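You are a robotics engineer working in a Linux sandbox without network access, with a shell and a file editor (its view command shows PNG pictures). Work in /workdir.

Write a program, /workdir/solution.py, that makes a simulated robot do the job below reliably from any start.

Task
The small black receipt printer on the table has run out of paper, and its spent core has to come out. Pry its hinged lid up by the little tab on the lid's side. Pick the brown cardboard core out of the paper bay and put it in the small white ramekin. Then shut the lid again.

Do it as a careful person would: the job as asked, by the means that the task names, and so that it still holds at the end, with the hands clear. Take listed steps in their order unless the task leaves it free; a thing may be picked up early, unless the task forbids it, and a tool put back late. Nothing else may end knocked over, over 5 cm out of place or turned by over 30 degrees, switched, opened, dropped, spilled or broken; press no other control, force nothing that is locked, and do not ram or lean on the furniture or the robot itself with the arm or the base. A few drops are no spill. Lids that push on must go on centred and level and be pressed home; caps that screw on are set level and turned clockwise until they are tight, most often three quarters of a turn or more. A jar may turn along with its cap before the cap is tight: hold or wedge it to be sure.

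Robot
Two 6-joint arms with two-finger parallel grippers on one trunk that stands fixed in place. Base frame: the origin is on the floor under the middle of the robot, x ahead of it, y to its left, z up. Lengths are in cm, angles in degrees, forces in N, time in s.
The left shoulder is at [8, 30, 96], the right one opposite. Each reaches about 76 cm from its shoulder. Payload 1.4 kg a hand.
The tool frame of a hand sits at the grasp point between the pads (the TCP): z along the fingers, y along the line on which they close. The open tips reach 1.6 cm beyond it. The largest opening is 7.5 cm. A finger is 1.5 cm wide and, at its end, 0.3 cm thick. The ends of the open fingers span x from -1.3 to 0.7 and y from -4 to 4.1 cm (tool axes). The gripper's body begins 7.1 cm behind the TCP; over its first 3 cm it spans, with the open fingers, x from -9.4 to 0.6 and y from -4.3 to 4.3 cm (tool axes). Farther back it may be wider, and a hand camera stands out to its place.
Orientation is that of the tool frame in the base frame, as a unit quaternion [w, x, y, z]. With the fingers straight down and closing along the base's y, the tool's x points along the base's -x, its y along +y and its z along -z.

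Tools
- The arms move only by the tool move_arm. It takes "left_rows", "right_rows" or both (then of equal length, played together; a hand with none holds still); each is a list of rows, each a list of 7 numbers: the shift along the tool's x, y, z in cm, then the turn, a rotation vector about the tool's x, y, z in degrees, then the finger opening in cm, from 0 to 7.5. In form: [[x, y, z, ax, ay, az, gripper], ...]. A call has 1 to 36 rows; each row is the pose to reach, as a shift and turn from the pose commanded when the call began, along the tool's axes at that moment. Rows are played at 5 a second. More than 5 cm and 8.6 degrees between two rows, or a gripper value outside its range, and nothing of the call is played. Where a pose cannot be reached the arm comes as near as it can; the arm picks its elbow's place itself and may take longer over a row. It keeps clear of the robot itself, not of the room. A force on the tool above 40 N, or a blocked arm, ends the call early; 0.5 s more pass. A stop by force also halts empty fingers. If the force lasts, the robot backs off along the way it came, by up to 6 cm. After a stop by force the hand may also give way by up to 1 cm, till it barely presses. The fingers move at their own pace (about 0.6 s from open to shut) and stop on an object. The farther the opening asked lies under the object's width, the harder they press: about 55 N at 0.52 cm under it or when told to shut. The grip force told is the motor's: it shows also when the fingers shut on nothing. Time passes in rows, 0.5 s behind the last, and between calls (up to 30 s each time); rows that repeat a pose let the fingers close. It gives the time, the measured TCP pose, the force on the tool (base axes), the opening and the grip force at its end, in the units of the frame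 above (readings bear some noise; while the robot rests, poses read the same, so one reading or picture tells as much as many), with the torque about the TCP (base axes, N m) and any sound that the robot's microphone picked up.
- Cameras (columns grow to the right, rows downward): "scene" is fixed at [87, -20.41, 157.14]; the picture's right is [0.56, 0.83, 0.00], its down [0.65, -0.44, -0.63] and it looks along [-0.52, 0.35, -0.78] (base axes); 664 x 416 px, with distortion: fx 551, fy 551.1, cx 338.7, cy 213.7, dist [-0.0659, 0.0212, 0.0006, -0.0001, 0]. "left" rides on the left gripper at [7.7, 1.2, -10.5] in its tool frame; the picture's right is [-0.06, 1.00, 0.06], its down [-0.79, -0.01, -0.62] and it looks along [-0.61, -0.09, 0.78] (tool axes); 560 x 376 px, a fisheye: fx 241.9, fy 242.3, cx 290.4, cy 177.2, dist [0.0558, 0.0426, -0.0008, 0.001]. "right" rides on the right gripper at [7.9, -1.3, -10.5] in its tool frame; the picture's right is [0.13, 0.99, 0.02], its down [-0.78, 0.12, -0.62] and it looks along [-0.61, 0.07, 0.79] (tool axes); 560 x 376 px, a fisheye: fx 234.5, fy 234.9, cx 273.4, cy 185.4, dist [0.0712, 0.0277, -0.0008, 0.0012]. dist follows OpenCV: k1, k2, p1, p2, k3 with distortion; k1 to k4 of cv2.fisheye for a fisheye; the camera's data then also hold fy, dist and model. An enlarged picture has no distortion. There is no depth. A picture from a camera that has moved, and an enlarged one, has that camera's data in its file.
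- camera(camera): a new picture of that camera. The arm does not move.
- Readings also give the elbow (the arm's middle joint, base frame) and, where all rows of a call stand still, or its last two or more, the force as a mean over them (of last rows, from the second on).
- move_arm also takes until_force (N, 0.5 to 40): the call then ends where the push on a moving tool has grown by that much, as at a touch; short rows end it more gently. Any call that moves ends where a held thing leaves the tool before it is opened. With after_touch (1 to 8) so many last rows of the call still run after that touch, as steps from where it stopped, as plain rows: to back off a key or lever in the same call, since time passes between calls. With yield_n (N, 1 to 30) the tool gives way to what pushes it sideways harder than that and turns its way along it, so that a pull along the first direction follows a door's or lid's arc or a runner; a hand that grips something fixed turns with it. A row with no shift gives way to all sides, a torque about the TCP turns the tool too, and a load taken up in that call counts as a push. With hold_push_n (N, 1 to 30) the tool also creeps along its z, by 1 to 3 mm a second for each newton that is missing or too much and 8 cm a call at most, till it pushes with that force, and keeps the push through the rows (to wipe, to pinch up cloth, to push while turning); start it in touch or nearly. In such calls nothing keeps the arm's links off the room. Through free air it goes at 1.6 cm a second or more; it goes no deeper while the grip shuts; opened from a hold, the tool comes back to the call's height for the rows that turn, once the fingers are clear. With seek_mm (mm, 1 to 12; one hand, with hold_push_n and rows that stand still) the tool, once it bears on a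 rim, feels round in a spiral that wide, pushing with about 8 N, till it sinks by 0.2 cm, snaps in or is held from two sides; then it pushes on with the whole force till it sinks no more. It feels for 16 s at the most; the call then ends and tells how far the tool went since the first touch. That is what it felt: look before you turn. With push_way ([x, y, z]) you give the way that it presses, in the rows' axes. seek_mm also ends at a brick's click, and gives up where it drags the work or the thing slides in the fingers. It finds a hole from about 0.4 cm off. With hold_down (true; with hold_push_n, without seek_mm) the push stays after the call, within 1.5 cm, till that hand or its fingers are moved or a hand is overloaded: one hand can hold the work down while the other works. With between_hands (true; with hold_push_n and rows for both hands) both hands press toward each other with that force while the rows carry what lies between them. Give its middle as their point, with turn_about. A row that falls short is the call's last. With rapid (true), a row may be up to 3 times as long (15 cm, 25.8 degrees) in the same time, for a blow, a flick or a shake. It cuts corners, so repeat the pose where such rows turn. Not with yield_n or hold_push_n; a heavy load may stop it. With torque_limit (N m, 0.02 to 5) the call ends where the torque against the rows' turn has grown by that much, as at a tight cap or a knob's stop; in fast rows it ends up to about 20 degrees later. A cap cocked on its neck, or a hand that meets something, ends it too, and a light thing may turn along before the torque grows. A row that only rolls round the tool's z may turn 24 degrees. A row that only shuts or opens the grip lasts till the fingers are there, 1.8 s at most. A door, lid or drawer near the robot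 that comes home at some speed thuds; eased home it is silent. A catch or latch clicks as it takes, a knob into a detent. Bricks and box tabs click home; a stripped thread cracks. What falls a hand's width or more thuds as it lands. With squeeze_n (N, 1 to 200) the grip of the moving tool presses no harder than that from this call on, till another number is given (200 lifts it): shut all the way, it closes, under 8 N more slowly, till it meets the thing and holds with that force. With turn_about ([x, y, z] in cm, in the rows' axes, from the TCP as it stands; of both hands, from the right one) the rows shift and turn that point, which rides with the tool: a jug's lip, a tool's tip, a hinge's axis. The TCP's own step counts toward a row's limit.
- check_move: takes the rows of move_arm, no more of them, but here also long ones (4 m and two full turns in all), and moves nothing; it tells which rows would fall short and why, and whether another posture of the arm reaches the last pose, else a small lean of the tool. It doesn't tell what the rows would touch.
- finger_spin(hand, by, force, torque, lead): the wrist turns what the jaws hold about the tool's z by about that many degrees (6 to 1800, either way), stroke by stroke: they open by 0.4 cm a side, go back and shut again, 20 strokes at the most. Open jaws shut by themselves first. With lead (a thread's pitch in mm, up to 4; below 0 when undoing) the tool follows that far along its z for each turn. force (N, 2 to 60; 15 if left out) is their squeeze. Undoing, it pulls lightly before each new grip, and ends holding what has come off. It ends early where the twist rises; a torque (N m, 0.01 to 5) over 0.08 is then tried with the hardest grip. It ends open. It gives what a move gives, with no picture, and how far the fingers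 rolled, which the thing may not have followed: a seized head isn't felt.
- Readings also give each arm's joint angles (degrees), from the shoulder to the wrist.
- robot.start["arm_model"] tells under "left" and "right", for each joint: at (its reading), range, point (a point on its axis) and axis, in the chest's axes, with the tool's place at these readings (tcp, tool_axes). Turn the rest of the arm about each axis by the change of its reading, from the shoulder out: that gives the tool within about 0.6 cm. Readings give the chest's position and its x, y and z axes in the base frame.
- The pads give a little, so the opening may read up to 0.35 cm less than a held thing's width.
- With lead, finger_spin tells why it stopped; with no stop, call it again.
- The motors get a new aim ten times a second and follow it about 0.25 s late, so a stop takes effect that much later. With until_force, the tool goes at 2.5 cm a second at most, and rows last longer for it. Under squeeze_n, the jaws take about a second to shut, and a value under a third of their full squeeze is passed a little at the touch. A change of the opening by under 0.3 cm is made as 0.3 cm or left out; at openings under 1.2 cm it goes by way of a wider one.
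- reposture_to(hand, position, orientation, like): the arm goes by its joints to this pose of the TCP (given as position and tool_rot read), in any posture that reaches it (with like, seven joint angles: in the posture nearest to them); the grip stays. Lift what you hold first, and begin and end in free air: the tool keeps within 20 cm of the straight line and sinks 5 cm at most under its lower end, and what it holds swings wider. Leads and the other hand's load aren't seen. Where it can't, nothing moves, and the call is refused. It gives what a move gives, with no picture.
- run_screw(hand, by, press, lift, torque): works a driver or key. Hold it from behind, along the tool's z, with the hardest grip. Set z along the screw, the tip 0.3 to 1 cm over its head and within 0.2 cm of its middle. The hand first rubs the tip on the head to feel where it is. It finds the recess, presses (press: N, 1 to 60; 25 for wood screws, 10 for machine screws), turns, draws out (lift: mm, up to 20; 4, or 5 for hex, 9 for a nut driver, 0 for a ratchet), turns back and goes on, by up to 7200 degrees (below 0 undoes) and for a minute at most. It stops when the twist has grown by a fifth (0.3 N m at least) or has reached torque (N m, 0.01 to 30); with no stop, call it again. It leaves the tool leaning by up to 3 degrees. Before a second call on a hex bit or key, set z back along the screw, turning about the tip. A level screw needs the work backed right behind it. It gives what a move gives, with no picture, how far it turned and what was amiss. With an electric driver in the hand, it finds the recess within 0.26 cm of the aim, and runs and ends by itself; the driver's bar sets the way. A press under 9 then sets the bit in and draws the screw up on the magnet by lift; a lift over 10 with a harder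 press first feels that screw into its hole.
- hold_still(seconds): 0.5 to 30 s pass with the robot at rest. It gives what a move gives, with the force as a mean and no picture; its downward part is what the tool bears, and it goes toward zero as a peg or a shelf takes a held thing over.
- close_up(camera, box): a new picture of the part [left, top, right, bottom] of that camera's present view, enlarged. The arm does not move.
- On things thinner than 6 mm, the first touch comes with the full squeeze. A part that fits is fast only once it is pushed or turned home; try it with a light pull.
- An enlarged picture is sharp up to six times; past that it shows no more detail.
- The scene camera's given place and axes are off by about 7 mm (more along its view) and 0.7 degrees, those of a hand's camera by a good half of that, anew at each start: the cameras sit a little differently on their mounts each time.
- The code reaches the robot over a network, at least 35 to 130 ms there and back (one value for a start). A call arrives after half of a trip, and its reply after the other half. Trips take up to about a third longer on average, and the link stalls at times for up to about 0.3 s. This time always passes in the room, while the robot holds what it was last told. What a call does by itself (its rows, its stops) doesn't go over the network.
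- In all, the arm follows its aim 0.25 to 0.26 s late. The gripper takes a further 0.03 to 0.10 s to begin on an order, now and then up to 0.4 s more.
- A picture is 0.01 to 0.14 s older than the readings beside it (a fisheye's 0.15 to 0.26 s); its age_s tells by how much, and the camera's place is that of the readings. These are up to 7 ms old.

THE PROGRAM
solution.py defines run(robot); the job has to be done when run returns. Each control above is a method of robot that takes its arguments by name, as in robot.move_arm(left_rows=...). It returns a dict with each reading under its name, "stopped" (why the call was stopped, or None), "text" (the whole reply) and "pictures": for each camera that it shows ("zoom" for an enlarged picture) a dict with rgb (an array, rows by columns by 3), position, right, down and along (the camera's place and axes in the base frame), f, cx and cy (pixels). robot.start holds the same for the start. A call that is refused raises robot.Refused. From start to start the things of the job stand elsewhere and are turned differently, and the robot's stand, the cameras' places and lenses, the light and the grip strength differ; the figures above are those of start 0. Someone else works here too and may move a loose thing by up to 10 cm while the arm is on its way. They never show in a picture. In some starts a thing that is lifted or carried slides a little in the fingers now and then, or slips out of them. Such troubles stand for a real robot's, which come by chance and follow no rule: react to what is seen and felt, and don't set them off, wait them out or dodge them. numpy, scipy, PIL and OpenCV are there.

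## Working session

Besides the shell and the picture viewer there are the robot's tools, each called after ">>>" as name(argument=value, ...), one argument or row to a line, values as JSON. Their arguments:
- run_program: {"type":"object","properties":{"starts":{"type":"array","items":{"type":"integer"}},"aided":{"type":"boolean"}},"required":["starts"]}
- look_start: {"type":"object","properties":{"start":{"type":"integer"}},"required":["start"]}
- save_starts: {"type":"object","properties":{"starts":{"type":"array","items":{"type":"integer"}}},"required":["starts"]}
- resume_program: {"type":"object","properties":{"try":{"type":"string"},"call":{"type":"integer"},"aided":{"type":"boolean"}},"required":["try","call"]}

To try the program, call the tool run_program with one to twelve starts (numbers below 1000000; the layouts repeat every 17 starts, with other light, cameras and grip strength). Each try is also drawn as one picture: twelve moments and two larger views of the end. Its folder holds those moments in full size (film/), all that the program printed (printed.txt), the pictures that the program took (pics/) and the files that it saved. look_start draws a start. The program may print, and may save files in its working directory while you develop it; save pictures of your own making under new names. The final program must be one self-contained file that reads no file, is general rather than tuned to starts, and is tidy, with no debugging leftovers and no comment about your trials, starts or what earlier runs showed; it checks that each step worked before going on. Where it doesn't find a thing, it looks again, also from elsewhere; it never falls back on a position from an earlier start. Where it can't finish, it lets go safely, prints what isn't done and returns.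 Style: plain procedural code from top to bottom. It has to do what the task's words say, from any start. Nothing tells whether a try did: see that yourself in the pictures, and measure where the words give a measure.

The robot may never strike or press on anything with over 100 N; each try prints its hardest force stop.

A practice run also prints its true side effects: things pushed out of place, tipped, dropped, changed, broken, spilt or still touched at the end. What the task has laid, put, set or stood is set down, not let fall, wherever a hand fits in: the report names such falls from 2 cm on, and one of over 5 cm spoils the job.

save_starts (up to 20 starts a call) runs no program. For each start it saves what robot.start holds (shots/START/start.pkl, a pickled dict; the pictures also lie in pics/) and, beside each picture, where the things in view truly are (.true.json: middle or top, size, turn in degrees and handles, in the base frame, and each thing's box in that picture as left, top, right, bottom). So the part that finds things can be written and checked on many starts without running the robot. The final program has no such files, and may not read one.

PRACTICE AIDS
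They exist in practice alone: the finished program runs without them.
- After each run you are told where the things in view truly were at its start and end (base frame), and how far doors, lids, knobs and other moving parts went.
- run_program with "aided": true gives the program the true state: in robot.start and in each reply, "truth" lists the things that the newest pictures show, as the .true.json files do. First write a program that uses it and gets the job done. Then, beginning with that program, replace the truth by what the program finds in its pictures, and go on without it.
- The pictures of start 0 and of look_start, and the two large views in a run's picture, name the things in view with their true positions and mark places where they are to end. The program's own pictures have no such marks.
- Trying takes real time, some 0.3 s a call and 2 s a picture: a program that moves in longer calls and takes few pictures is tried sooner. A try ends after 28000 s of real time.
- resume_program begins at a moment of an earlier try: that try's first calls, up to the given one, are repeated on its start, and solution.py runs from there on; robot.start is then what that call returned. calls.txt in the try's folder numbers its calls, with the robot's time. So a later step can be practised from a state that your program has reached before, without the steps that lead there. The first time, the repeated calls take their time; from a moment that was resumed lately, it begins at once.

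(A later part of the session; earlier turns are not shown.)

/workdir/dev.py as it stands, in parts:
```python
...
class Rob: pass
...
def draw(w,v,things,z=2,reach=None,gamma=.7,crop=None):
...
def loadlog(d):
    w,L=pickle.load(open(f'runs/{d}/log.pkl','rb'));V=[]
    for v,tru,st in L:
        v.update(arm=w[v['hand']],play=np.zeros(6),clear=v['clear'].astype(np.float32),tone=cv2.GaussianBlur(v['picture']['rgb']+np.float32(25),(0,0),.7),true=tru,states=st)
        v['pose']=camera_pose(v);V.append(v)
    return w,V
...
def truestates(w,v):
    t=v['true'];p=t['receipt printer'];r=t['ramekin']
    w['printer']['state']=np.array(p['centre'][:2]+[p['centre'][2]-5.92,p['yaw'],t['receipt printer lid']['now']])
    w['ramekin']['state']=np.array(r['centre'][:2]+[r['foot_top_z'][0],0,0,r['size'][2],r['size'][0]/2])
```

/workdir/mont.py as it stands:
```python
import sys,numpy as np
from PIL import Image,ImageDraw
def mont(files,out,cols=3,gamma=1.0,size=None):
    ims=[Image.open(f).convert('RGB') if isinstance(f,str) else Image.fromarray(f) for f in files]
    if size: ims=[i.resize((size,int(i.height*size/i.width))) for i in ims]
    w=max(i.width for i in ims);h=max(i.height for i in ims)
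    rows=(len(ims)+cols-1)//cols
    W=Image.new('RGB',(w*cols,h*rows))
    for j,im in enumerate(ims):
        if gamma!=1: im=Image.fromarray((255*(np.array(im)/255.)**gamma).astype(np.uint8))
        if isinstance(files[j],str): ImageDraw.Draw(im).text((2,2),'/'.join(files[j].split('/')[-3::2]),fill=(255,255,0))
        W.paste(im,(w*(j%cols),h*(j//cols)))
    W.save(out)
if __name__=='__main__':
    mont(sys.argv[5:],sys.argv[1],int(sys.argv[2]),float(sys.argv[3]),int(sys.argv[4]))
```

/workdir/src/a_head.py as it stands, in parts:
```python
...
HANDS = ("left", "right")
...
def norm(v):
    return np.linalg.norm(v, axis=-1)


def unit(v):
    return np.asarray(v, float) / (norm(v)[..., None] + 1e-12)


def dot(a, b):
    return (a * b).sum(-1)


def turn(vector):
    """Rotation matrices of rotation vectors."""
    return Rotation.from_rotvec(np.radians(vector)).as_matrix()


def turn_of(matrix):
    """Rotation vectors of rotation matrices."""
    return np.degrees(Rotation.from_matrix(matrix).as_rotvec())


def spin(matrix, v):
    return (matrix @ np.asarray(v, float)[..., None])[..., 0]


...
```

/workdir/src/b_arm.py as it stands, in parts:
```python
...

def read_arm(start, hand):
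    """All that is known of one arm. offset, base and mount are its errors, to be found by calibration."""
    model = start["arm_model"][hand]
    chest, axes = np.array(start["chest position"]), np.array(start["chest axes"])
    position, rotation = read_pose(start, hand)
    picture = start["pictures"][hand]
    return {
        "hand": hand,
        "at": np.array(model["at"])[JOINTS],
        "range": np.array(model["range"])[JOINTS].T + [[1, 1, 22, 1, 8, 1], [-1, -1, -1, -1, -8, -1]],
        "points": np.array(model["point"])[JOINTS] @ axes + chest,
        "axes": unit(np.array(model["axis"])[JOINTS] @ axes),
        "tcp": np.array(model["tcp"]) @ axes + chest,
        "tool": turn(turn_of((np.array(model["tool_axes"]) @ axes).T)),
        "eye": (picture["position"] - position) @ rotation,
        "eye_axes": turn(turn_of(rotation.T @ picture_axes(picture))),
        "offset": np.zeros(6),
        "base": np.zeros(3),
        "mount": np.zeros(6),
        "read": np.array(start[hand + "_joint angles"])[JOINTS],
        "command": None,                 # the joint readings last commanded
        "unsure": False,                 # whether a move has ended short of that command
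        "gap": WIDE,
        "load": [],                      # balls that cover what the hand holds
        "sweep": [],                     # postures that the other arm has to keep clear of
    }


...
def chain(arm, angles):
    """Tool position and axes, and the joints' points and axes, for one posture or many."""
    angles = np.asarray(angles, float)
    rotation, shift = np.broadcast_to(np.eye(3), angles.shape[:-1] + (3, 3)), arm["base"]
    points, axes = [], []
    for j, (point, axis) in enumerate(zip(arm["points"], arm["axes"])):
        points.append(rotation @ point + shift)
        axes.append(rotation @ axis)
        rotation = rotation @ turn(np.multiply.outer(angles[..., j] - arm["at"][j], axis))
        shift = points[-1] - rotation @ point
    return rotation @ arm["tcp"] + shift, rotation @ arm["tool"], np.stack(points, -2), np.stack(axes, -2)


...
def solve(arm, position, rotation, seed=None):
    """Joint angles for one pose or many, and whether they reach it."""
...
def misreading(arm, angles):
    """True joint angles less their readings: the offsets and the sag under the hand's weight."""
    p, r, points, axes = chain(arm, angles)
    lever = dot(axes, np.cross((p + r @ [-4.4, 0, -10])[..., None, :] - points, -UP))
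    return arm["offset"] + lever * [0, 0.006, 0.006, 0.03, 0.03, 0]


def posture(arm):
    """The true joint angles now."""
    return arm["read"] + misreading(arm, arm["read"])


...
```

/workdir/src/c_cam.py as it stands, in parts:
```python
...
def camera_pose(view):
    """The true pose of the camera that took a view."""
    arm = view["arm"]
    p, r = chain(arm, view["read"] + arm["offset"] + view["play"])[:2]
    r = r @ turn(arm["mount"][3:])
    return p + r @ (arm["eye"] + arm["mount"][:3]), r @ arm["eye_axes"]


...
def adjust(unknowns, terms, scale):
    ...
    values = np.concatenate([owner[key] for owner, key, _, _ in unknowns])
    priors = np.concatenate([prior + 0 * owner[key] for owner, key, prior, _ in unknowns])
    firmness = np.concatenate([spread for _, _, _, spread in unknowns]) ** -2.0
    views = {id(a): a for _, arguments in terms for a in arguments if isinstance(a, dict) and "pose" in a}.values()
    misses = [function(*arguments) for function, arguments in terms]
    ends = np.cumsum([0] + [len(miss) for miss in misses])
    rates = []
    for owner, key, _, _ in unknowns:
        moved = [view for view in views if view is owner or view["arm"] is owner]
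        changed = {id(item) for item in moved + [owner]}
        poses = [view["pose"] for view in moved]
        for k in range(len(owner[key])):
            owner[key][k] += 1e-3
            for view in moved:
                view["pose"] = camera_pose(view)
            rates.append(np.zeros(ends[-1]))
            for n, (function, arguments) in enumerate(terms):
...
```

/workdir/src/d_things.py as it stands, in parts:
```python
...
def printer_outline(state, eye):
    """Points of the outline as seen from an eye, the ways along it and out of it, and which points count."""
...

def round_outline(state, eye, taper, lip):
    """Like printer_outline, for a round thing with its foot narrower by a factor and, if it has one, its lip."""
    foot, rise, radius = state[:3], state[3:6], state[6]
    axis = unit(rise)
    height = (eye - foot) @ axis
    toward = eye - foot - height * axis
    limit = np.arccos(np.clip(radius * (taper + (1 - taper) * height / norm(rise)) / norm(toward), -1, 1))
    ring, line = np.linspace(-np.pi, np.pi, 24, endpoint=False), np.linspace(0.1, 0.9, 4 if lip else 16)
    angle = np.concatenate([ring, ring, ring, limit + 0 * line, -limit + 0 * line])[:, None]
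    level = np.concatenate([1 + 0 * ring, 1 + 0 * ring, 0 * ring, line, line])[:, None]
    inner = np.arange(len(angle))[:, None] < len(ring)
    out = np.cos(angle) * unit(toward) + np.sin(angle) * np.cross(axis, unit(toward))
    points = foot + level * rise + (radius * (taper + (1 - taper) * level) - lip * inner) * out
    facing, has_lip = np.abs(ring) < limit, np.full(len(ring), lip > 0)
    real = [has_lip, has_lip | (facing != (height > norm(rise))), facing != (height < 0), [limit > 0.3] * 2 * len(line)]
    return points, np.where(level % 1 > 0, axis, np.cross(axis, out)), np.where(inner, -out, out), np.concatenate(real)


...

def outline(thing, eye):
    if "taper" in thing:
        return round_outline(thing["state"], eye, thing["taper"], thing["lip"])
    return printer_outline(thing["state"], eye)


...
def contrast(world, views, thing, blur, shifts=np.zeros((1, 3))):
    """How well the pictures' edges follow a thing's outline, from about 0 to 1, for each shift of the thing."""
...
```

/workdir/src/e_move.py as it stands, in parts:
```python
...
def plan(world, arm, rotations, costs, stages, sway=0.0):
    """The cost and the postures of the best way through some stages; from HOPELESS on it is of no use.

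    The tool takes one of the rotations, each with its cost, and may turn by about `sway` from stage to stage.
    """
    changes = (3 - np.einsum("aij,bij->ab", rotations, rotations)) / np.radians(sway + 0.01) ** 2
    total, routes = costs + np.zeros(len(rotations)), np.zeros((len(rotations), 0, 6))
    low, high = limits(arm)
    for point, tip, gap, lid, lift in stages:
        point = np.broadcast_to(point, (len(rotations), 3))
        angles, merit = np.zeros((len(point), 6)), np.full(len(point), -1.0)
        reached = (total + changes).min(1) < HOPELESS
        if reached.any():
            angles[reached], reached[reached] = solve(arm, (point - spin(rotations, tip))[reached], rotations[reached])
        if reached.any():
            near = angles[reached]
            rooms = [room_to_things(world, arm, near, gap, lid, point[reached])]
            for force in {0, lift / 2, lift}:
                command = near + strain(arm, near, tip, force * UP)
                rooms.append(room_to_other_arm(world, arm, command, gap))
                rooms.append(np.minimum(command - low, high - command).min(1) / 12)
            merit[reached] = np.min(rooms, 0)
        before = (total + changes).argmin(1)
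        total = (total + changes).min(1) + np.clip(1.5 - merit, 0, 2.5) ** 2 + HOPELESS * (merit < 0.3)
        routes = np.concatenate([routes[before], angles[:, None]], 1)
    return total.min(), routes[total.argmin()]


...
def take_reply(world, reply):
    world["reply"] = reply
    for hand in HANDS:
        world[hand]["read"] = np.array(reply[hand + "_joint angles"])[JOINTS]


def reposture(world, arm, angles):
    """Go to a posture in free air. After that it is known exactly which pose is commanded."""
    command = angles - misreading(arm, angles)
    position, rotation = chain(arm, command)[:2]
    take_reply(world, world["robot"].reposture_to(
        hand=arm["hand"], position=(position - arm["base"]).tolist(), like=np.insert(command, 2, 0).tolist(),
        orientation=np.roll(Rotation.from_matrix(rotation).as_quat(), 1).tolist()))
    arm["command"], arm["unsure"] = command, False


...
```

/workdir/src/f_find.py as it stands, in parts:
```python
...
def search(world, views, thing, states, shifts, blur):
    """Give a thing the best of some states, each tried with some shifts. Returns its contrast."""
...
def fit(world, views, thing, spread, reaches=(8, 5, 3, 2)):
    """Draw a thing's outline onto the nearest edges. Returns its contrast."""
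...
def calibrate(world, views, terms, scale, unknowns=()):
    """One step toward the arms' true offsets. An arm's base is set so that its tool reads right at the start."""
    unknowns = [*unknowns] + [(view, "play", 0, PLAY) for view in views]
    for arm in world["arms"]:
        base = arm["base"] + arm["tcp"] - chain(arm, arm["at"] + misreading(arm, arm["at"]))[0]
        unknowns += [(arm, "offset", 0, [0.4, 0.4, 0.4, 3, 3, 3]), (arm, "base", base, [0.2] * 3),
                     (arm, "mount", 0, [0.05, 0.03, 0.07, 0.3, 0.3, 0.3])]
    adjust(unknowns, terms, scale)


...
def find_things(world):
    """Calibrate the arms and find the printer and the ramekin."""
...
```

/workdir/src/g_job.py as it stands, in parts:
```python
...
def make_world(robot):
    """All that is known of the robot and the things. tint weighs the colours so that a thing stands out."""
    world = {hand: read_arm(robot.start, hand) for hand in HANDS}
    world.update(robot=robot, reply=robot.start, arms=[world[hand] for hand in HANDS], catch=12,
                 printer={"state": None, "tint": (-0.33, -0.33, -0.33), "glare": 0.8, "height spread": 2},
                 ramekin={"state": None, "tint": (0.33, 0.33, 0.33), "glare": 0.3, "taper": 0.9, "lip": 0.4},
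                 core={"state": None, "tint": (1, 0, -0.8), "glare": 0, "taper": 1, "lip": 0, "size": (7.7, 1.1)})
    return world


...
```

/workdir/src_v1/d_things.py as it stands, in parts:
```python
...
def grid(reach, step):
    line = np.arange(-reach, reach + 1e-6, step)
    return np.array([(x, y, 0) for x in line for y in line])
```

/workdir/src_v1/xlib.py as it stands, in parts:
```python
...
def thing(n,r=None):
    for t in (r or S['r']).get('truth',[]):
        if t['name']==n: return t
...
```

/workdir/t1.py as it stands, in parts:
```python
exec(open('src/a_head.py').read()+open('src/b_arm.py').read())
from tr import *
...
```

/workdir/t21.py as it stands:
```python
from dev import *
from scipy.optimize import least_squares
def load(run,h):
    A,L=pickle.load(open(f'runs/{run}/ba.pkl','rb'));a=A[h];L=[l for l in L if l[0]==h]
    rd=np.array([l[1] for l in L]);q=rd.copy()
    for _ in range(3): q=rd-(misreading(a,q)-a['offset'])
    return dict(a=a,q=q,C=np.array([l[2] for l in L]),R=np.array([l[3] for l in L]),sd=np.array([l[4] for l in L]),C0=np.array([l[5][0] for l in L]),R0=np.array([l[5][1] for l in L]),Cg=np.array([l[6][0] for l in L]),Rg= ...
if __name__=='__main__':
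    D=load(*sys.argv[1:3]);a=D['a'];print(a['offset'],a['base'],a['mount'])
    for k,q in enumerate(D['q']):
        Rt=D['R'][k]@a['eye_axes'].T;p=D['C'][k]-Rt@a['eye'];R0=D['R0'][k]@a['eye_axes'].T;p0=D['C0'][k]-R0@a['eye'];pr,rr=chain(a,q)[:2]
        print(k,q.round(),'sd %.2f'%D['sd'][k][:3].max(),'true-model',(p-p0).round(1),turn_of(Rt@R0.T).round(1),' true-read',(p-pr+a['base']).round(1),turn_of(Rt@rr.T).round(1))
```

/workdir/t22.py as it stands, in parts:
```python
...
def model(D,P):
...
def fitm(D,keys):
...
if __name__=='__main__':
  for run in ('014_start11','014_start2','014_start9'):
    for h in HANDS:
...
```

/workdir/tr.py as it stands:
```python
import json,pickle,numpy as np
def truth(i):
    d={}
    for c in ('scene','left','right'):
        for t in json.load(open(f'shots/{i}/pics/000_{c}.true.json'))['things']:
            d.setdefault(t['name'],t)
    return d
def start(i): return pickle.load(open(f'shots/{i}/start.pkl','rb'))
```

View /workdir/v/m.png

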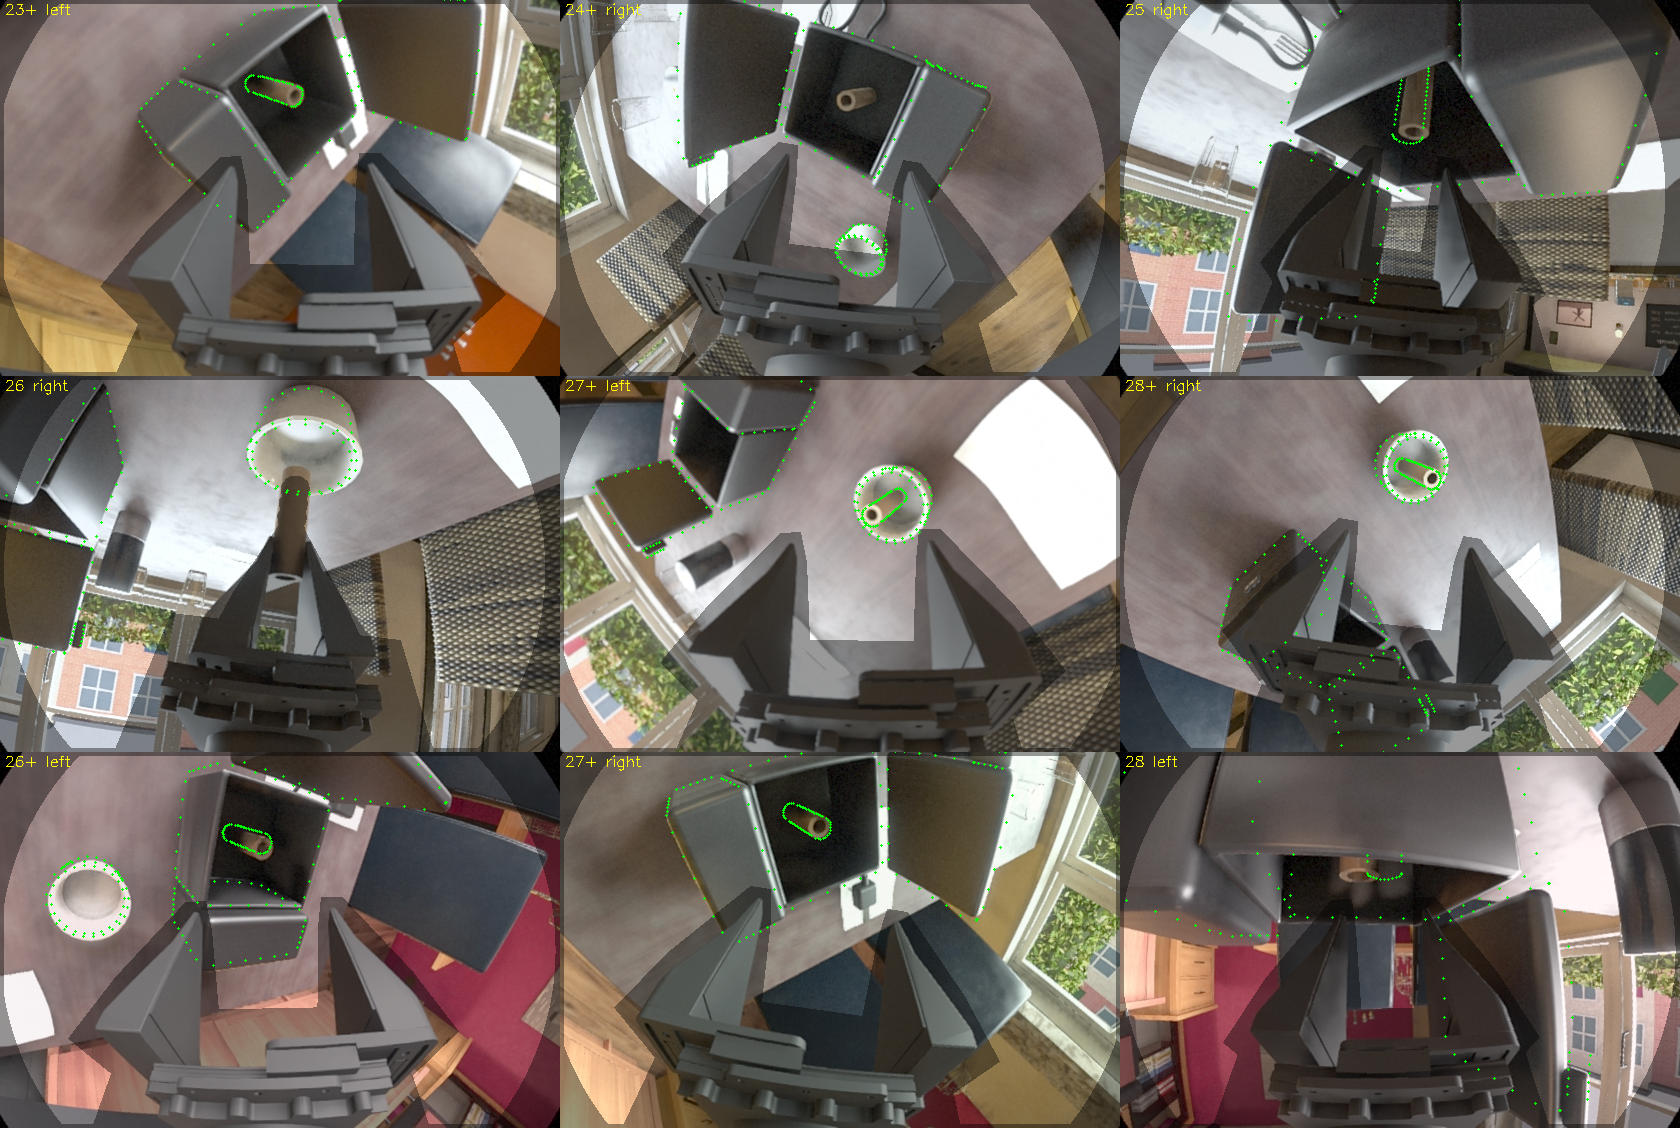

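```bash
cd /workdir && export OMP_NUM_THREADS=1 OPENBLAS_NUM_THREADS=1 && cat > t23.py <<'EOF'
from t22 import *
rows=[]
for run in ('014_start11','014_start2','014_start9'):
  for h in HANDS:
    D=load(run,h);P,e=fitm(D,('tilt','sag','lash'));good=norm(e[:,:3])<.28
    P,e=fitm({k:(v[good] if isinstance(v,np.ndarray) else v) for k,v in D.items()},('tilt','sag'))
    a=dict(D['a']);a['base']=np.zeros(3);a['range']=np.array([[-200,-200,14,-200,-200,-200],[200]*6]);a['offset']=np.zeros(6)
    C1,R1=model(D,P);t=D['t'];C0,R0=model(D,dict(P,base=np.zeros(3),tilt=np.zeros(3)));tw=np.column_stack([C1-C0,turn_of(R1@np.swapaxes(R0,1,2))])
    e=np.column_stack([D['C']-C1,turn_of(D['R']@np.swapaxes(R1,1,2))]);s=1+dot(e,tw)/dot(tw,tw)
    p,r=chain(a,t)[:2];o=a['points'][0];s1=np.where(s>.87,1,s)[:,None];T=turn(s1*P['tilt']);pt=spin(T,p+s1*P['base']-o)+o;rt=T@r
    qt=solve(a,pt,rt,t)[0];T=turn(P['tilt']);t1,ok=solve(a,(pt-o)@T+o-P['base'],T.T@rt,t)
    for k,q in enumerate(D['q']):
        d=qt[k]-t1[k];rows.append((abs(d).max(),'%s %s %d %s d %s tot %s s %.2f |tw| %.1f rest %.2f'%(run[9:],h[0],k,qt[k].round(),d.round(1),(d+t[k]-q).round(1)[1:4],s[k],norm(tw[k]),norm(e[k]-(s[k]-1)*tw[k]))))
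for m,s in sorted(rows)[::-1][:26]:print('%.1f'%m,s)
EOF
python3 t23.py
```

```text
29.9 11 l 22 [ -9.  51.  44.  51.  23. -96.] d [ -0.5 -16.7  29.9 -12.8   0.2  -1.3] tot [-16.1  30.1 -18.2] s 0.65 |tw| 2.7 rest 1.38
29.4 9 l 31 [-5. 84. 14. 87. 31.  8.] d [ -0.1  14.3 -29.4  14.3   0.1   0.2] tot [ 14.7 -28.9  18.3] s 0.41 |tw| 2.0 rest 0.36
25.5 9 l 30 [   8.   85.   14.   32.   24. -101.] d [ -0.4  13.1 -25.5  12.1   0.3   0.5] tot [ 13.6 -24.9  16.2] s 0.89 |tw| 2.1 rest 0.71
23.6 11 l 23 [-1. 69. 50. 54. 40. 94.] d [ -0.3 -12.6  23.6 -11.6   0.5  -0.1] tot [-12.   23.7 -17. ] s 0.74 |tw| 2.5 rest 1.62
18.4 9 l 24 [35. 60. 20. 62. 80. 75.] d [ -1.2   9.6 -18.4   8.5  -0.2  -1.2] tot [ 10.1 -17.8  12.7] s 0.59 |tw| 1.9 rest 0.29
17.9 11 r 10 [ 8. 63. 14. 73. 38. 92.] d [ -0.1   8.8 -17.9   8.2  -0.5  -0.3] tot [  9.5 -17.7  10.9] s 0.64 |tw| 1.4 rest 0.69
16.8 11 r 32 [-18.  88.  14.  64.  23. -15.] d [  0.7   8.4 -16.8   5.9  -0.7   2.1] tot [  9.1 -16.5   8.5] s 0.83 |tw| 1.9 rest 0.29
16.7 2 l 17 [ 50.  68.  14.  53. 114. -55.] d [ -0.3   7.9 -16.7   7.5   0.4  -1.3] tot [  9.3 -16.5  10.7] s 0.90 |tw| 1.8 rest 0.34
16.5 9 l 23 [ 50.  69.  14.  54. 113. -54.] d [ -1.5   8.9 -16.5   6.8  -0.5  -1.7] tot [  9.5 -15.9  11. ] s 0.72 |tw| 1.9 rest 0.41
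15.4 2 l 16 [15. 81. 24. 46. 43. 13.] d [ -0.    6.4 -15.4   8.1   0.3  -0.5] tot [  7.8 -15.2  11.1] s 0.56 |tw| 2.1 rest 1.58
13.7 11 l 24 [ -3.  72.  64. -18.  32. 109.] d [-0.4 -7.5 13.7 -6.2  0.1 -0.9] tot [ -6.8  13.9 -11.4] s 0.67 |tw| 2.5 rest 0.46
11.9 11 l 26 [ 46.  38.  43.  66.  99. -51.] d [ 2.2 -7.2 11.9 -4.6  2.1  1.7] tot [-6.7 12.  -9.8] s 0.67 |tw| 2.6 rest 0.42
11.2 11 l 6 [ 16.  34.  60.  58.  61. -29.] d [ 0.8 -7.6 11.2 -4.5  1.1  0.8] tot [-7.1 11.4 -9.9] s 0.74 |tw| 2.6 rest 0.70
10.0 11 l 32 [ 54.  74.  53. -29. 152. -85.] d [ 1.5 -4.9 10.  -6.1  1.9 -1.2] tot [ -4.2  10.2 -11.3] s 0.91 |tw| 2.3 rest 0.99
9.8 9 l 6 [ 15.  45.  43.  74.  61. -30.] d [-0.7  5.6 -9.8  4.   0.2 -0.8] tot [ 6.  -9.3  8.1] s 1.00 |tw| 1.9 rest 0.24
9.0 9 l 21 [15. 51. 56. 43. 39. -1.] d [-0.7  4.8 -9.   4.3  0.  -1.1] tot [ 5.3 -8.4  8.5] s 0.96 |tw| 2.0 rest 0.18
8.8 11 l 5 [ 3. 33. 79. 43. 41. 23.] d [ 0.1 -6.4  8.8 -3.1  0.7  0.2] tot [-5.9  8.9 -8.5] s 0.94 |tw| 2.5 rest 0.17
8.5 11 l 9 [15. 39. 82.  9. 37. 16.] d [ 0.6 -5.8  8.5 -3.4  1.1  0.1] tot [-5.2  8.7 -8.6] s 1.01 |tw| 2.4 rest 0.12
8.1 2 l 15 [24. 44. 36. 54. 43. 60.] d [ 0.1  3.5 -8.1  3.9  0.4 -0.7] tot [ 4.8 -7.9  7. ] s 1.05 |tw| 1.6 rest 0.17
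8.1 9 l 5 [ 3. 45. 60. 59. 42. 23.] d [-0.3  4.5 -8.1  3.1  0.1 -0.4] tot [ 4.9 -7.5  7.2] s 0.97 |tw| 1.9 rest 0.12
7.9 11 l 2 [29. 28. 68. 52. 86. 31.] d [ 1.5 -5.8  7.9 -2.5  1.6  1.1] tot [-5.3  8.  -7.8] s 0.98 |tw| 2.5 rest 0.16
7.7 11 l 3 [14. 26. 80. 44. 65. 69.] d [ 0.8 -6.   7.7 -2.5  1.1  0.7] tot [-5.5  7.9 -7.8] s 1.04 |tw| 2.5 rest 0.16
7.6 11 l 10 [ 11.  15.  65.  68.  51. -37.] d [ 1.  -6.5  7.6 -2.2  1.2  1. ] tot [-6.1  7.7 -7.5] s 1.01 |tw| 2.7 rest 0.15
7.0 9 l 2 [27. 39. 51. 66. 86. 29.] d [-1.1  4.2 -7.   2.3  0.1 -1.1] tot [ 4.6 -6.4  6.4] s 1.01 |tw| 1.9 rest 0.22
7.0 2 l 18 [ 43.  58.  36.  57. 121.  71.] d [-0.3  2.9 -7.   2.6  0.6 -1. ] tot [ 4.3 -6.8  5.5] s 0.96 |tw| 1.8 rest 0.17
6.9 11 l 25 [ 51.  62.  44.  73. 156. 108.] d [ 1.8 -3.9  6.9  1.5  0.9  5. ] tot [-3.4  7.1 -3.9] s 0.99 |tw| 2.2 rest 0.12
```

```bash
cd /workdir && export OMP_NUM_THREADS=1 OPENBLAS_NUM_THREADS=1 && cp -r src src_v2 && python3 - <<'EOF'
import re
def sub(f,a,b):
    s=open('src/'+f).read();assert s.count(a)==1,(f,a,s.count(a));open('src/'+f,'w').write(s.replace(a,b))
sub('b_arm.py','''def read_arm(start, hand):
    """All that is known of one arm. offset, base and mount are its errors, to be found by calibration."""''','''def read_arm(start, hand, trunk):
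    """All that is known of one arm. offset, base, mount and the trunk's tilt are errors that calibration finds."""''')
sub('b_arm.py','''        "mount": np.zeros(6),
''','''        "mount": np.zeros(6),
        "trunk": trunk,
''')
sub('b_arm.py','''    angles = np.asarray(angles, float)
    rotation, shift = np.broadcast_to(np.eye(3), angles.shape[:-1] + (3, 3)), arm["base"]
''','''    angles, tilt = np.asarray(angles, float), turn(arm["trunk"]["tilt"])
    rotation, shift = np.broadcast_to(tilt, angles.shape[:-1] + (3, 3)), arm["base"] + arm["tcp"] - tilt @ arm["tcp"]
''')
sub('b_arm.py','[0, 0.006, 0.006, 0.03, 0.03, 0]','[0, 0.014, 0.006, 0.03, 0.06, 0]')
sub('b_arm.py','''def posture(arm):''','''def doubt(arm, angles):
    """The largest joint turn that the arm's base and tilt amount to. From about 9 on, the calibration is poor."""
    points, axes = chain(arm, angles)[2:]
    rates = np.concatenate([np.cross(axes, arm["tcp"] - points), axes], -1)
    return np.abs(np.append(np.degrees(arm["base"]), arm["trunk"]["tilt"]) @ np.linalg.pinv(rates)).max(-1)


def posture(arm):''')
sub('c_cam.py','moved = [view for view in views if view is owner or view["arm"] is owner]','moved = [view for view in views if id(owner) in map(id, (view, view["arm"], view["arm"]["trunk"]))]')
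sub('e_move.py','''    position, rotation = chain(arm, command)[:2]
    take_reply(world, world["robot"].reposture_to(
        hand=arm["hand"], position=(position - arm["base"]).tolist(), like''','''    position, rotation = chain(dict(arm, base=0, trunk={"tilt": np.zeros(3)}), command)[:2]
    take_reply(world, world["robot"].reposture_to(
        hand=arm["hand"], position=position.tolist(), like''')
sub('e_move.py','''        routes = np.concatenate([routes[before]''','''        total[reached] += np.clip(doubt(arm, angles[reached]) / 4 - 1.75, 0, 2.5) / len(stages)
        routes = np.concatenate([routes[before]''')
sub('f_find.py','''    unknowns = [*unknowns] + [(view''','''    unknowns = [*unknowns, (world["trunk"], "tilt", 0, [0.6, 1.2, 0.6])] + [(view''')
sub('f_find.py','[0.4, 0.4, 0.4, 3, 3, 3]), (arm, "base", base, [0.2] * 3)','[0.3, 0.4, 0.3, 3, 3, 3]), (arm, "base", base, [0.15] * 3)')
sub('g_job.py','''    world = {hand: read_arm(robot.start, hand) for hand in HANDS}
    world.update(robot=robot, reply=robot.start, arms=[world[hand] for hand in HANDS], catch=12,''','''    trunk = {"tilt": np.zeros(3)}
    world = {hand: read_arm(robot.start, hand, trunk) for hand in HANDS}
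    world.update(robot=robot, reply=robot.start, trunk=trunk, arms=[world[hand] for hand in HANDS], catch=12,''')
s=open('dev.py').read()
s=s.replace("    for v,tru,st in L:\n","    if 'trunk' not in w:\n        w['trunk']=w['left']['trunk']=w['right']['trunk']={'tilt':np.zeros(3)}\n        for v,_,_ in L: a=w[v['hand']];v['read']=v['read']+(misreading(a,v['read'])-a['offset'])*[0,8/14,0,0,.5,0]\n    for v,tru,st in L:\n")
s+='''def recal(w,V):
    "repeat find_things on the logged survey"
    g=globals();w['trunk']['tilt']=np.zeros(3);w['printer'].update({'state':None,'height spread':2})
    for a in w['arms']: a.update(offset=np.zeros(6),base=np.zeros(3),mount=np.zeros(6))
    for v in V: v['play']=np.zeros(6);v['pose']=camera_pose(v)
    keep=g['survey'],g['reposture'];g['survey']=lambda w,t:V[1:8]+V[9:16];g['reposture']=lambda *a:0
    find_things(w);g['survey'],g['reposture']=keep
    for v in V: v['pose']=camera_pose(v)
'''
open('dev.py','w').write(s)
EOF
cat > t24.py <<'EOF'
from dev import *
for run in sys.argv[1:]:
    w,V=loadlog(run);recal(w,V);L=pickle.load(open(f'runs/{run}/ba.pkl','rb'))[1];V=[v for k,v in enumerate(V) if k not in (0,8)]
    ps=w['printer']['state'].copy();rs=w['ramekin']['state'].copy();truestates(w,V[0]);d=ps-w['printer']['state'];print(run,w['trunk']['tilt'],d,rs-w['ramekin']['state'])
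    for a in w['arms']:
        E=[]
        for v,l in zip(V,L):
            if v['arm'] is a:
                v['play']=np.zeros(6);C,R=camera_pose(v);e=(l[2]-l[3]@a['eye_axes'].T@a['eye'])-(C-R@a['eye_axes'].T@a['eye'])+d[:3]
                E.append((doubt(a,v['read']+a['offset']),norm(e),norm(turn_of(l[3]@R.T))))
        E=np.array(sorted(E));g=E[:,0]<8;print('  ',a['offset'],'rms',np.sqrt((E[g,1:]**2).mean(0)),'max',E[g,1:].max(0),[('%.0f:%.1f'%tuple(x[:2])) for x in E[~g]])
EOF
(python3 t24.py 014_start11 014_start9 > o1.txt 2>&1 & python3 t24.py 014_start2 >o2.txt 2>&1; wait); cat o1.txt o2.txt
```

```text
014_start11 [ 0.38 -1.14  0.55] [-0.07  0.15  0.2   0.59  0.54] [-0.05  0.18  0.18 -0.01 -0.   -0.22 -0.01]
   [-0.02 -0.02  0.01 -5.55 -1.63 -0.57] rms [0.25 0.47] max [0.42 0.89] ['9:0.1', '9:0.2', '10:0.2', '10:0.1', '10:0.2', '11:0.2', '13:0.6', '13:0.8', '14:0.8', '15:0.8', '27:0.9', '30:1.2']
   [ 0.12 -0.01  0.17  2.14  2.16  3.75] rms [0.25 0.44] max [0.38 0.72] ['11:0.6', '13:0.4']
014_start9 [-0.01 -1.11  0.11] [-0.01 -0.05  0.13  0.43  0.73] [ 0.04 -0.12  0.11 -0.   -0.    0.   -0.03]
   [-0.19 -0.06 -0.01  4.2  -1.   -0.62] rms [0.21 0.43] max [0.35 0.6 ] ['13:0.7', '13:0.6', '17:0.5', '23:1.2']
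   [-0.16 -0.27  0.3  -1.48 -0.34  1.5 ] rms [0.2  0.37] max [0.38 0.59] []
014_start2 [ 0.06 -1.35 -0.02] [-0.05  0.01 -0.04  0.02  0.55] [ 0.04 -0.04  0.04 -0.   -0.01 -0.12 -0.03]
   [ 0.32  0.19 -0.07  3.13  1.53  1.62] rms [0.24 0.26] max [0.47 0.48] ['9:0.5', '16:1.7']
   [ 0.32 -0.08  0.18 -0.62  0.62  0.98] rms [0.22 0.31] max [0.37 0.55] []
```

```bash
cd /workdir && export OMP_NUM_THREADS=1 OPENBLAS_NUM_THREADS=1 && cat > ed.py <<'EOF'
def sub(f,a,b):
    s=open('src/'+f).read();assert s.count(a)==1,(f,a,s.count(a));open('src/'+f,'w').write(s.replace(a,b))
def func(f,name,new):
    "replace a whole top-level function"
    s=open('src/'+f).read();i=s.index('def '+name+'(');j=s.find('\n\n\n',i);j=len(s)-1 if j<0 else j
    open('src/'+f,'w').write(s[:i]+new.strip('\n')+s[j:] if new else s[:i-3]+s[j:])
EOF
python3 - <<'EOF'
from ed import *
sub('e_move.py','doubt(arm, angles[reached]) / 4 - 1.75','doubt(arm, angles[reached]) / 3 - 2.7')
sub('b_arm.py','From about 9 on','From about 10 on')
func('d_things.py','round_outline','''
def round_outline(thing, eye):
    """Like printer_outline, for a round, hollow thing: the inner and outer edge of its lip, its foot and its sides."""
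    foot, rise, radius, taper = thing["state"][:3], thing["state"][3:6], thing["state"][6], thing["taper"]
    axis = unit(rise)
    height = (eye - foot) @ axis
    toward = eye - foot - height * axis
    limit = np.arccos(np.clip(radius * (taper + (1 - taper) * height / norm(rise)) / norm(toward), -1, 1))
    ring, line = np.linspace(-np.pi, np.pi, 24, endpoint=False), np.linspace(0.1, 0.9, thing["side points"])
    angle = np.concatenate([ring, ring, ring, limit + 0 * line, -limit + 0 * line])[:, None]
    level = np.concatenate([1 + 0 * ring, 1 + 0 * ring, 0 * ring, line, line])[:, None]
    inner = np.arange(len(angle))[:, None] < len(ring)
    out = np.cos(angle) * unit(toward) + np.sin(angle) * np.cross(axis, unit(toward))
    points = foot + level * rise + (radius * (taper + (1 - taper) * level) - thing["lip"] * inner) * out
    facing, mouth = np.abs(ring) < limit, np.full(len(ring), height > norm(rise) + 0.15 * norm(toward))
    real = [mouth, mouth | (facing != (height > norm(rise))), facing != (height < 0), [limit > 0.3] * 2 * len(line)]
    return points, np.where(level % 1 > 0, axis, np.cross(axis, out)), np.where(inner, -out, out), np.concatenate(real)
''')
func('d_things.py','outline','''
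def outline(thing, eye):
    return round_outline(thing, eye) if "taper" in thing else printer_outline(thing["state"], eye)
''')
sub('g_job.py','''                 ramekin={"state": None, "tint": (0.33, 0.33, 0.33), "glare": 0.3, "taper": 0.9, "lip": 0.4},
                 core={"state": None, "tint": (1, 0, -0.8), "glare": 0, "taper": 1, "lip": 0, "size": (7.7, 1.1)})''','''                 ramekin={"state": None, "tint": (0.33, 0.33, 0.33), "glare": 0.3, "taper": 0.9, "lip": 0.4, "side points": 4},
                 core={"state": None, "tint": (1, 0, -0.8), "glare": 0, "taper": 1, "lip": 0.45, "size": (7.7, 1.1), "side points": 16})''')
s=open('dev.py').read()
s=s.replace("    if 'trunk' not in w:","    r=Rob();r.start=start(0);w0=make_world(r)\n    for k in ('ramekin','core'): w[k].update({a:b for a,b in w0[k].items() if a!='state'})\n    if 'trunk' not in w:")
s=s.replace("def recal(","""    c=t.get('spent roll core')
    if c: w['core']['state']=np.array(c['centre'][:2]+[c['foot_top_z'][0],0,0,c['size'][2],c['size'][0]/2])
def recal(""")
open('dev.py','w').write(s)
EOF
cat > t25.py <<'EOF'
from dev import *
ims=[]
for run,ks in (('013_start2',(23,24,25,27,28)),('013_start11',(26,27,28,29,30,31,32))):
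    w,V=loadlog(run);recal(w,V)
    for k in ks:
        v=V[k];truestates(w,v);c=w['core'];s0=c['state'].copy();o=[]
        for tint,lip in (((1,0,-.8),.45),((1,0,-.8),.55),((1,0,-.6),.45),((1.5,0,-1.2),.45),((2,0,-1.6),.45)):
            c.update(tint=tint,lip=lip);search(w,[v],c,[s0],grid(2.5,.2),1.5);o.append(fit(w,[v],c,[1,1,.05,.1,.1,.1,.1],(4,3,2)))
        print(run,k,np.array(o),c['state']-s0,'doubt %.0f'%doubt(v['arm'],v['read']+v['arm']['offset']))
        ims.append(draw(w,v,[c],4,crop=(380,380)))
mont(ims,'v/m.png',4)
EOF
python3 t25.py
```

```text
013_start2 23 [0.31 0.32 0.38 0.35 0.37] [ 0.25  0.11  0.   -0.07 -0.04  0.   -0.05] doubt 6
013_start2 24 [0.48 0.49 0.57 0.54 0.57] [ 0.14 -0.1  -0.   -0.08 -0.01 -0.03 -0.02] doubt 2
013_start2 25 [0.37 0.38 0.47 0.42 0.45] [-0.23 -0.1  -0.01 -0.05 -0.01 -0.02 -0.05] doubt 2
013_start2 27 [0.29 0.29 0.39 0.33 0.36] [-0.19 -0.32 -0.    0.01  0.06  0.01 -0.03] doubt 5
013_start2 28 [0.3  0.31 0.38 0.34 0.37] [-0.14  0.23 -0.    0.    0.    0.01  0.01] doubt 2
013_start11 26 [0.26 0.26 0.33 0.29 0.3 ] [-0.21 -0.22 -0.   -0.04  0.03 -0.   -0.02] doubt 12
013_start11 27 [0.34 0.35 0.41 0.38 0.4 ] [-0.14  0.47 -0.   -0.07 -0.08 -0.02 -0.04] doubt 3
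013_start11 28 [0.11 0.12 0.17 0.12 0.13] [ 0.09 -1.73  0.01  0.02 -0.    0.02  0.06] doubt 30
013_start11 29 [0.25 0.26 0.29 0.27 0.29] [-0.53 -0.54 -0.   -0.04  0.01 -0.01  0.03] doubt 18
013_start11 30 [0.42 0.41 0.51 0.47 0.5 ] [ 0.    0.15 -0.   -0.11 -0.02 -0.04 -0.08] doubt 3
013_start11 31 [0.24 0.28 0.34 0.27 0.29] [ 0.09 -0.11  0.   -0.04 -0.04  0.   -0.09] doubt 11
013_start11 32 [0.41 0.44 0.49 0.45 0.48] [ 0.07  0.18 -0.   -0.1  -0.05 -0.06 -0.07] doubt 2
```

View /workdir/v/m.png

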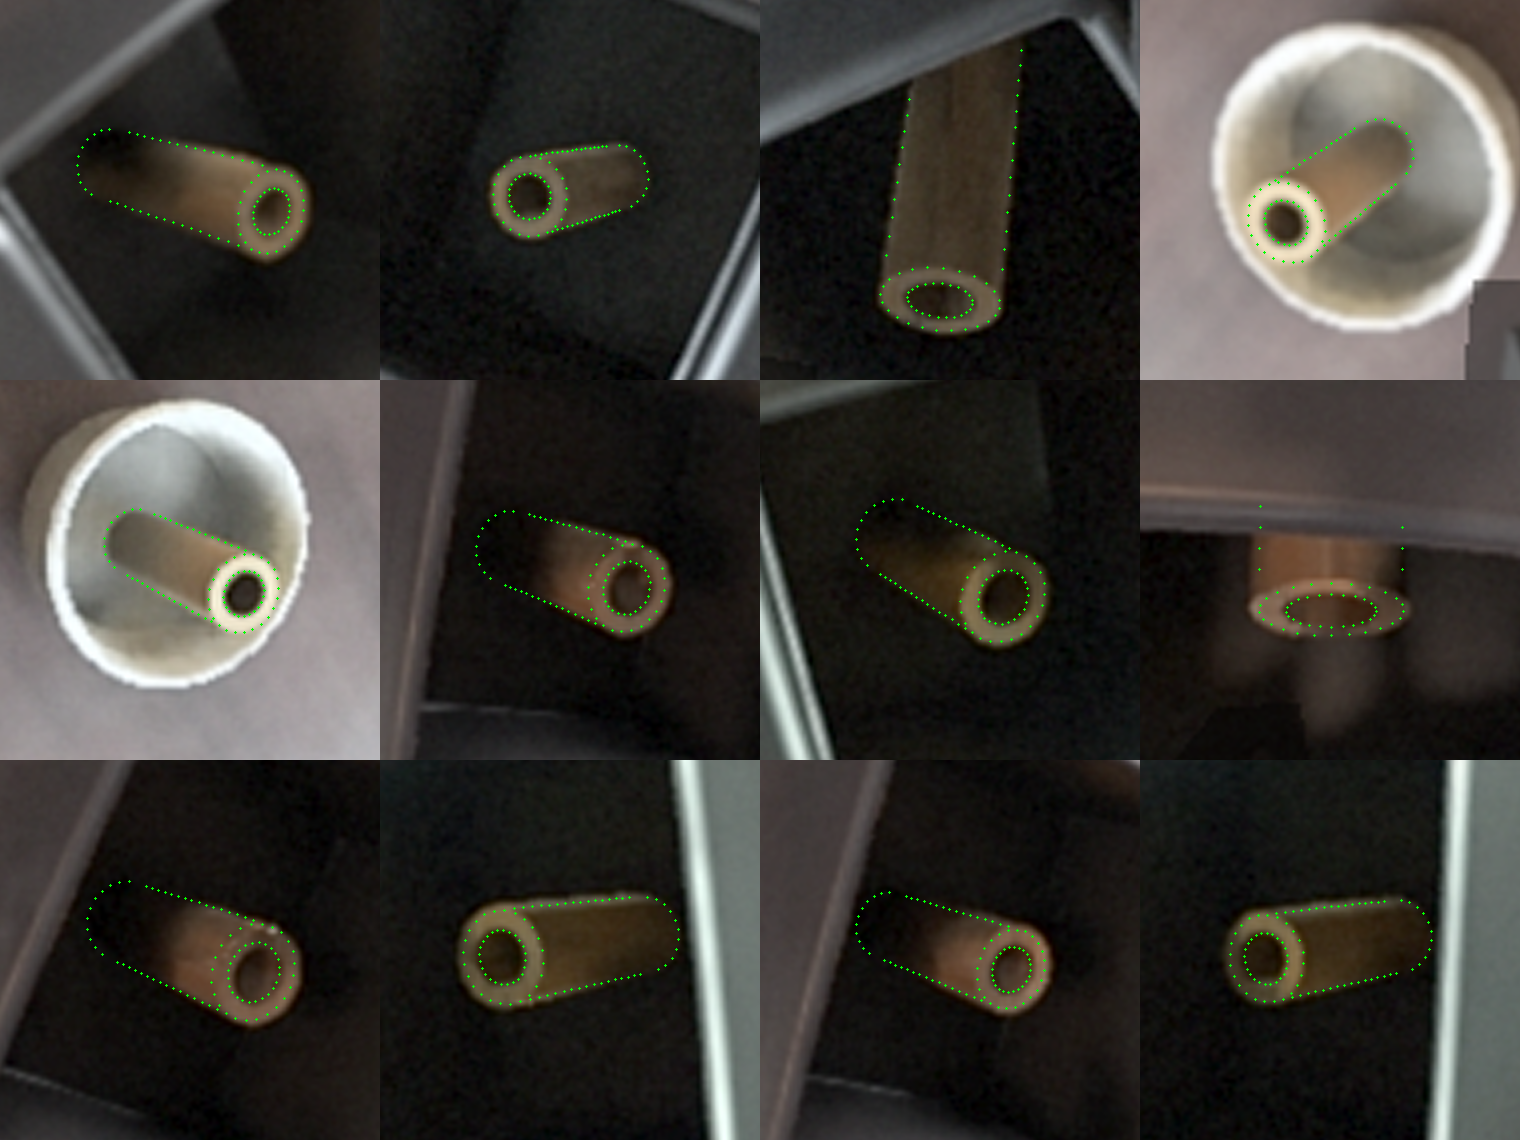

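```bash
cd /workdir && export OMP_NUM_THREADS=1 OPENBLAS_NUM_THREADS=1 && python3 - <<'EOF'
from ed import *
sub('g_job.py','"tint": (1, 0, -0.8), "glare": 0, "taper": 1, "lip": 0.45','"tint": (1.3, 0, -0.8), "glare": 0, "taper": 1, "lip": 0.48')
sub('e_move.py','/ 3 - 2.7, 0, 2.5)','/ 3 - 2.7, 0, 5)')
EOF
cat > t26.py <<'EOF'
from dev import *
ims=[]
for run,ks in (('013_start2',(16,17,20,25,26,29)),('013_start11',(16,17,20,28))):
    w,V=loadlog(run);recal(w,V);ps=w['printer']['state'].copy();truestates(w,V[0]);d=ps-w['printer']['state']
    for k in ks:
        v=V[k];truestates(w,v);w['printer']['state']+=d;t=w['ramekin' if k==26 else 'printer'];S=grid(4,.25);o=''
        for blur in (1.5,3):
            t0=time.time();sc=contrast(w,[v],t,blur,S);b=S[sc.argmax()];o+=' | %.2f %s 2nd %.2f zero %.2f'%(sc.max(),b[:2],sc[norm(S-b)>1.2].max(),sc[len(S)//2])
        print(run,k,'doubt %.0f'%doubt(v['arm'],v['read']+v['arm']['offset']),o,'%.2fs'%(time.time()-t0))
        t['state'][:3]+=b;ims.append(draw(w,v,[t],1))
mont(ims[:4]+ims[5:],'v/m.png',3)
EOF
python3 t26.py
```

```text
013_start2 16 doubt 4  | 0.30 [ 0.5  -0.25] 2nd 0.27 zero 0.20 | 0.33 [0.   0.75] 2nd 0.29 zero 0.25 0.02s
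013_start2 17 doubt 1  | 0.22 [0.25 0.25] 2nd 0.06 zero 0.15 | 0.17 [0.25 0.25] 2nd 0.06 zero 0.15 0.02s
013_start2 20 doubt 4  | 0.33 [-0.25 -0.25] 2nd 0.24 zero 0.13 | 0.31 [-0.25 -0.25] 2nd 0.24 zero 0.16 0.02s
013_start2 25 doubt 2  | 0.31 [0.  0.5] 2nd 0.22 zero 0.22 | 0.34 [0.  0.5] 2nd 0.22 zero 0.26 0.02s
013_start2 26 doubt 2  | 0.36 [ 0.   -0.25] 2nd 0.04 zero 0.33 | 0.31 [0. 0.] 2nd 0.06 zero 0.31 0.03s
013_start2 29 doubt 3  | 0.18 [-2.75 -2.5 ] 2nd 0.14 zero 0.07 | 0.17 [-2.5  -2.25] 2nd 0.15 zero 0.15 0.02s
013_start11 16 doubt 6  | 0.36 [0.25 0.  ] 2nd 0.31 zero 0.33 | 0.35 [1.75 1.5 ] 2nd 0.33 zero 0.30 0.02s
013_start11 17 doubt 4  | 0.23 [0. 0.] 2nd 0.12 zero 0.23 | 0.19 [0. 0.] 2nd 0.11 zero 0.19 0.02s
013_start11 20 doubt 6  | 0.27 [-0.75 -0.75] 2nd 0.22 zero 0.09 | 0.28 [-0.5  -0.75] 2nd 0.22 zero 0.17 0.02s
013_start11 28 doubt 30  | 0.24 [ 4.   -1.75] 2nd 0.21 zero 0.06 | 0.23 [ 3.5  -1.75] 2nd 0.23 zero 0.07 0.02s
```

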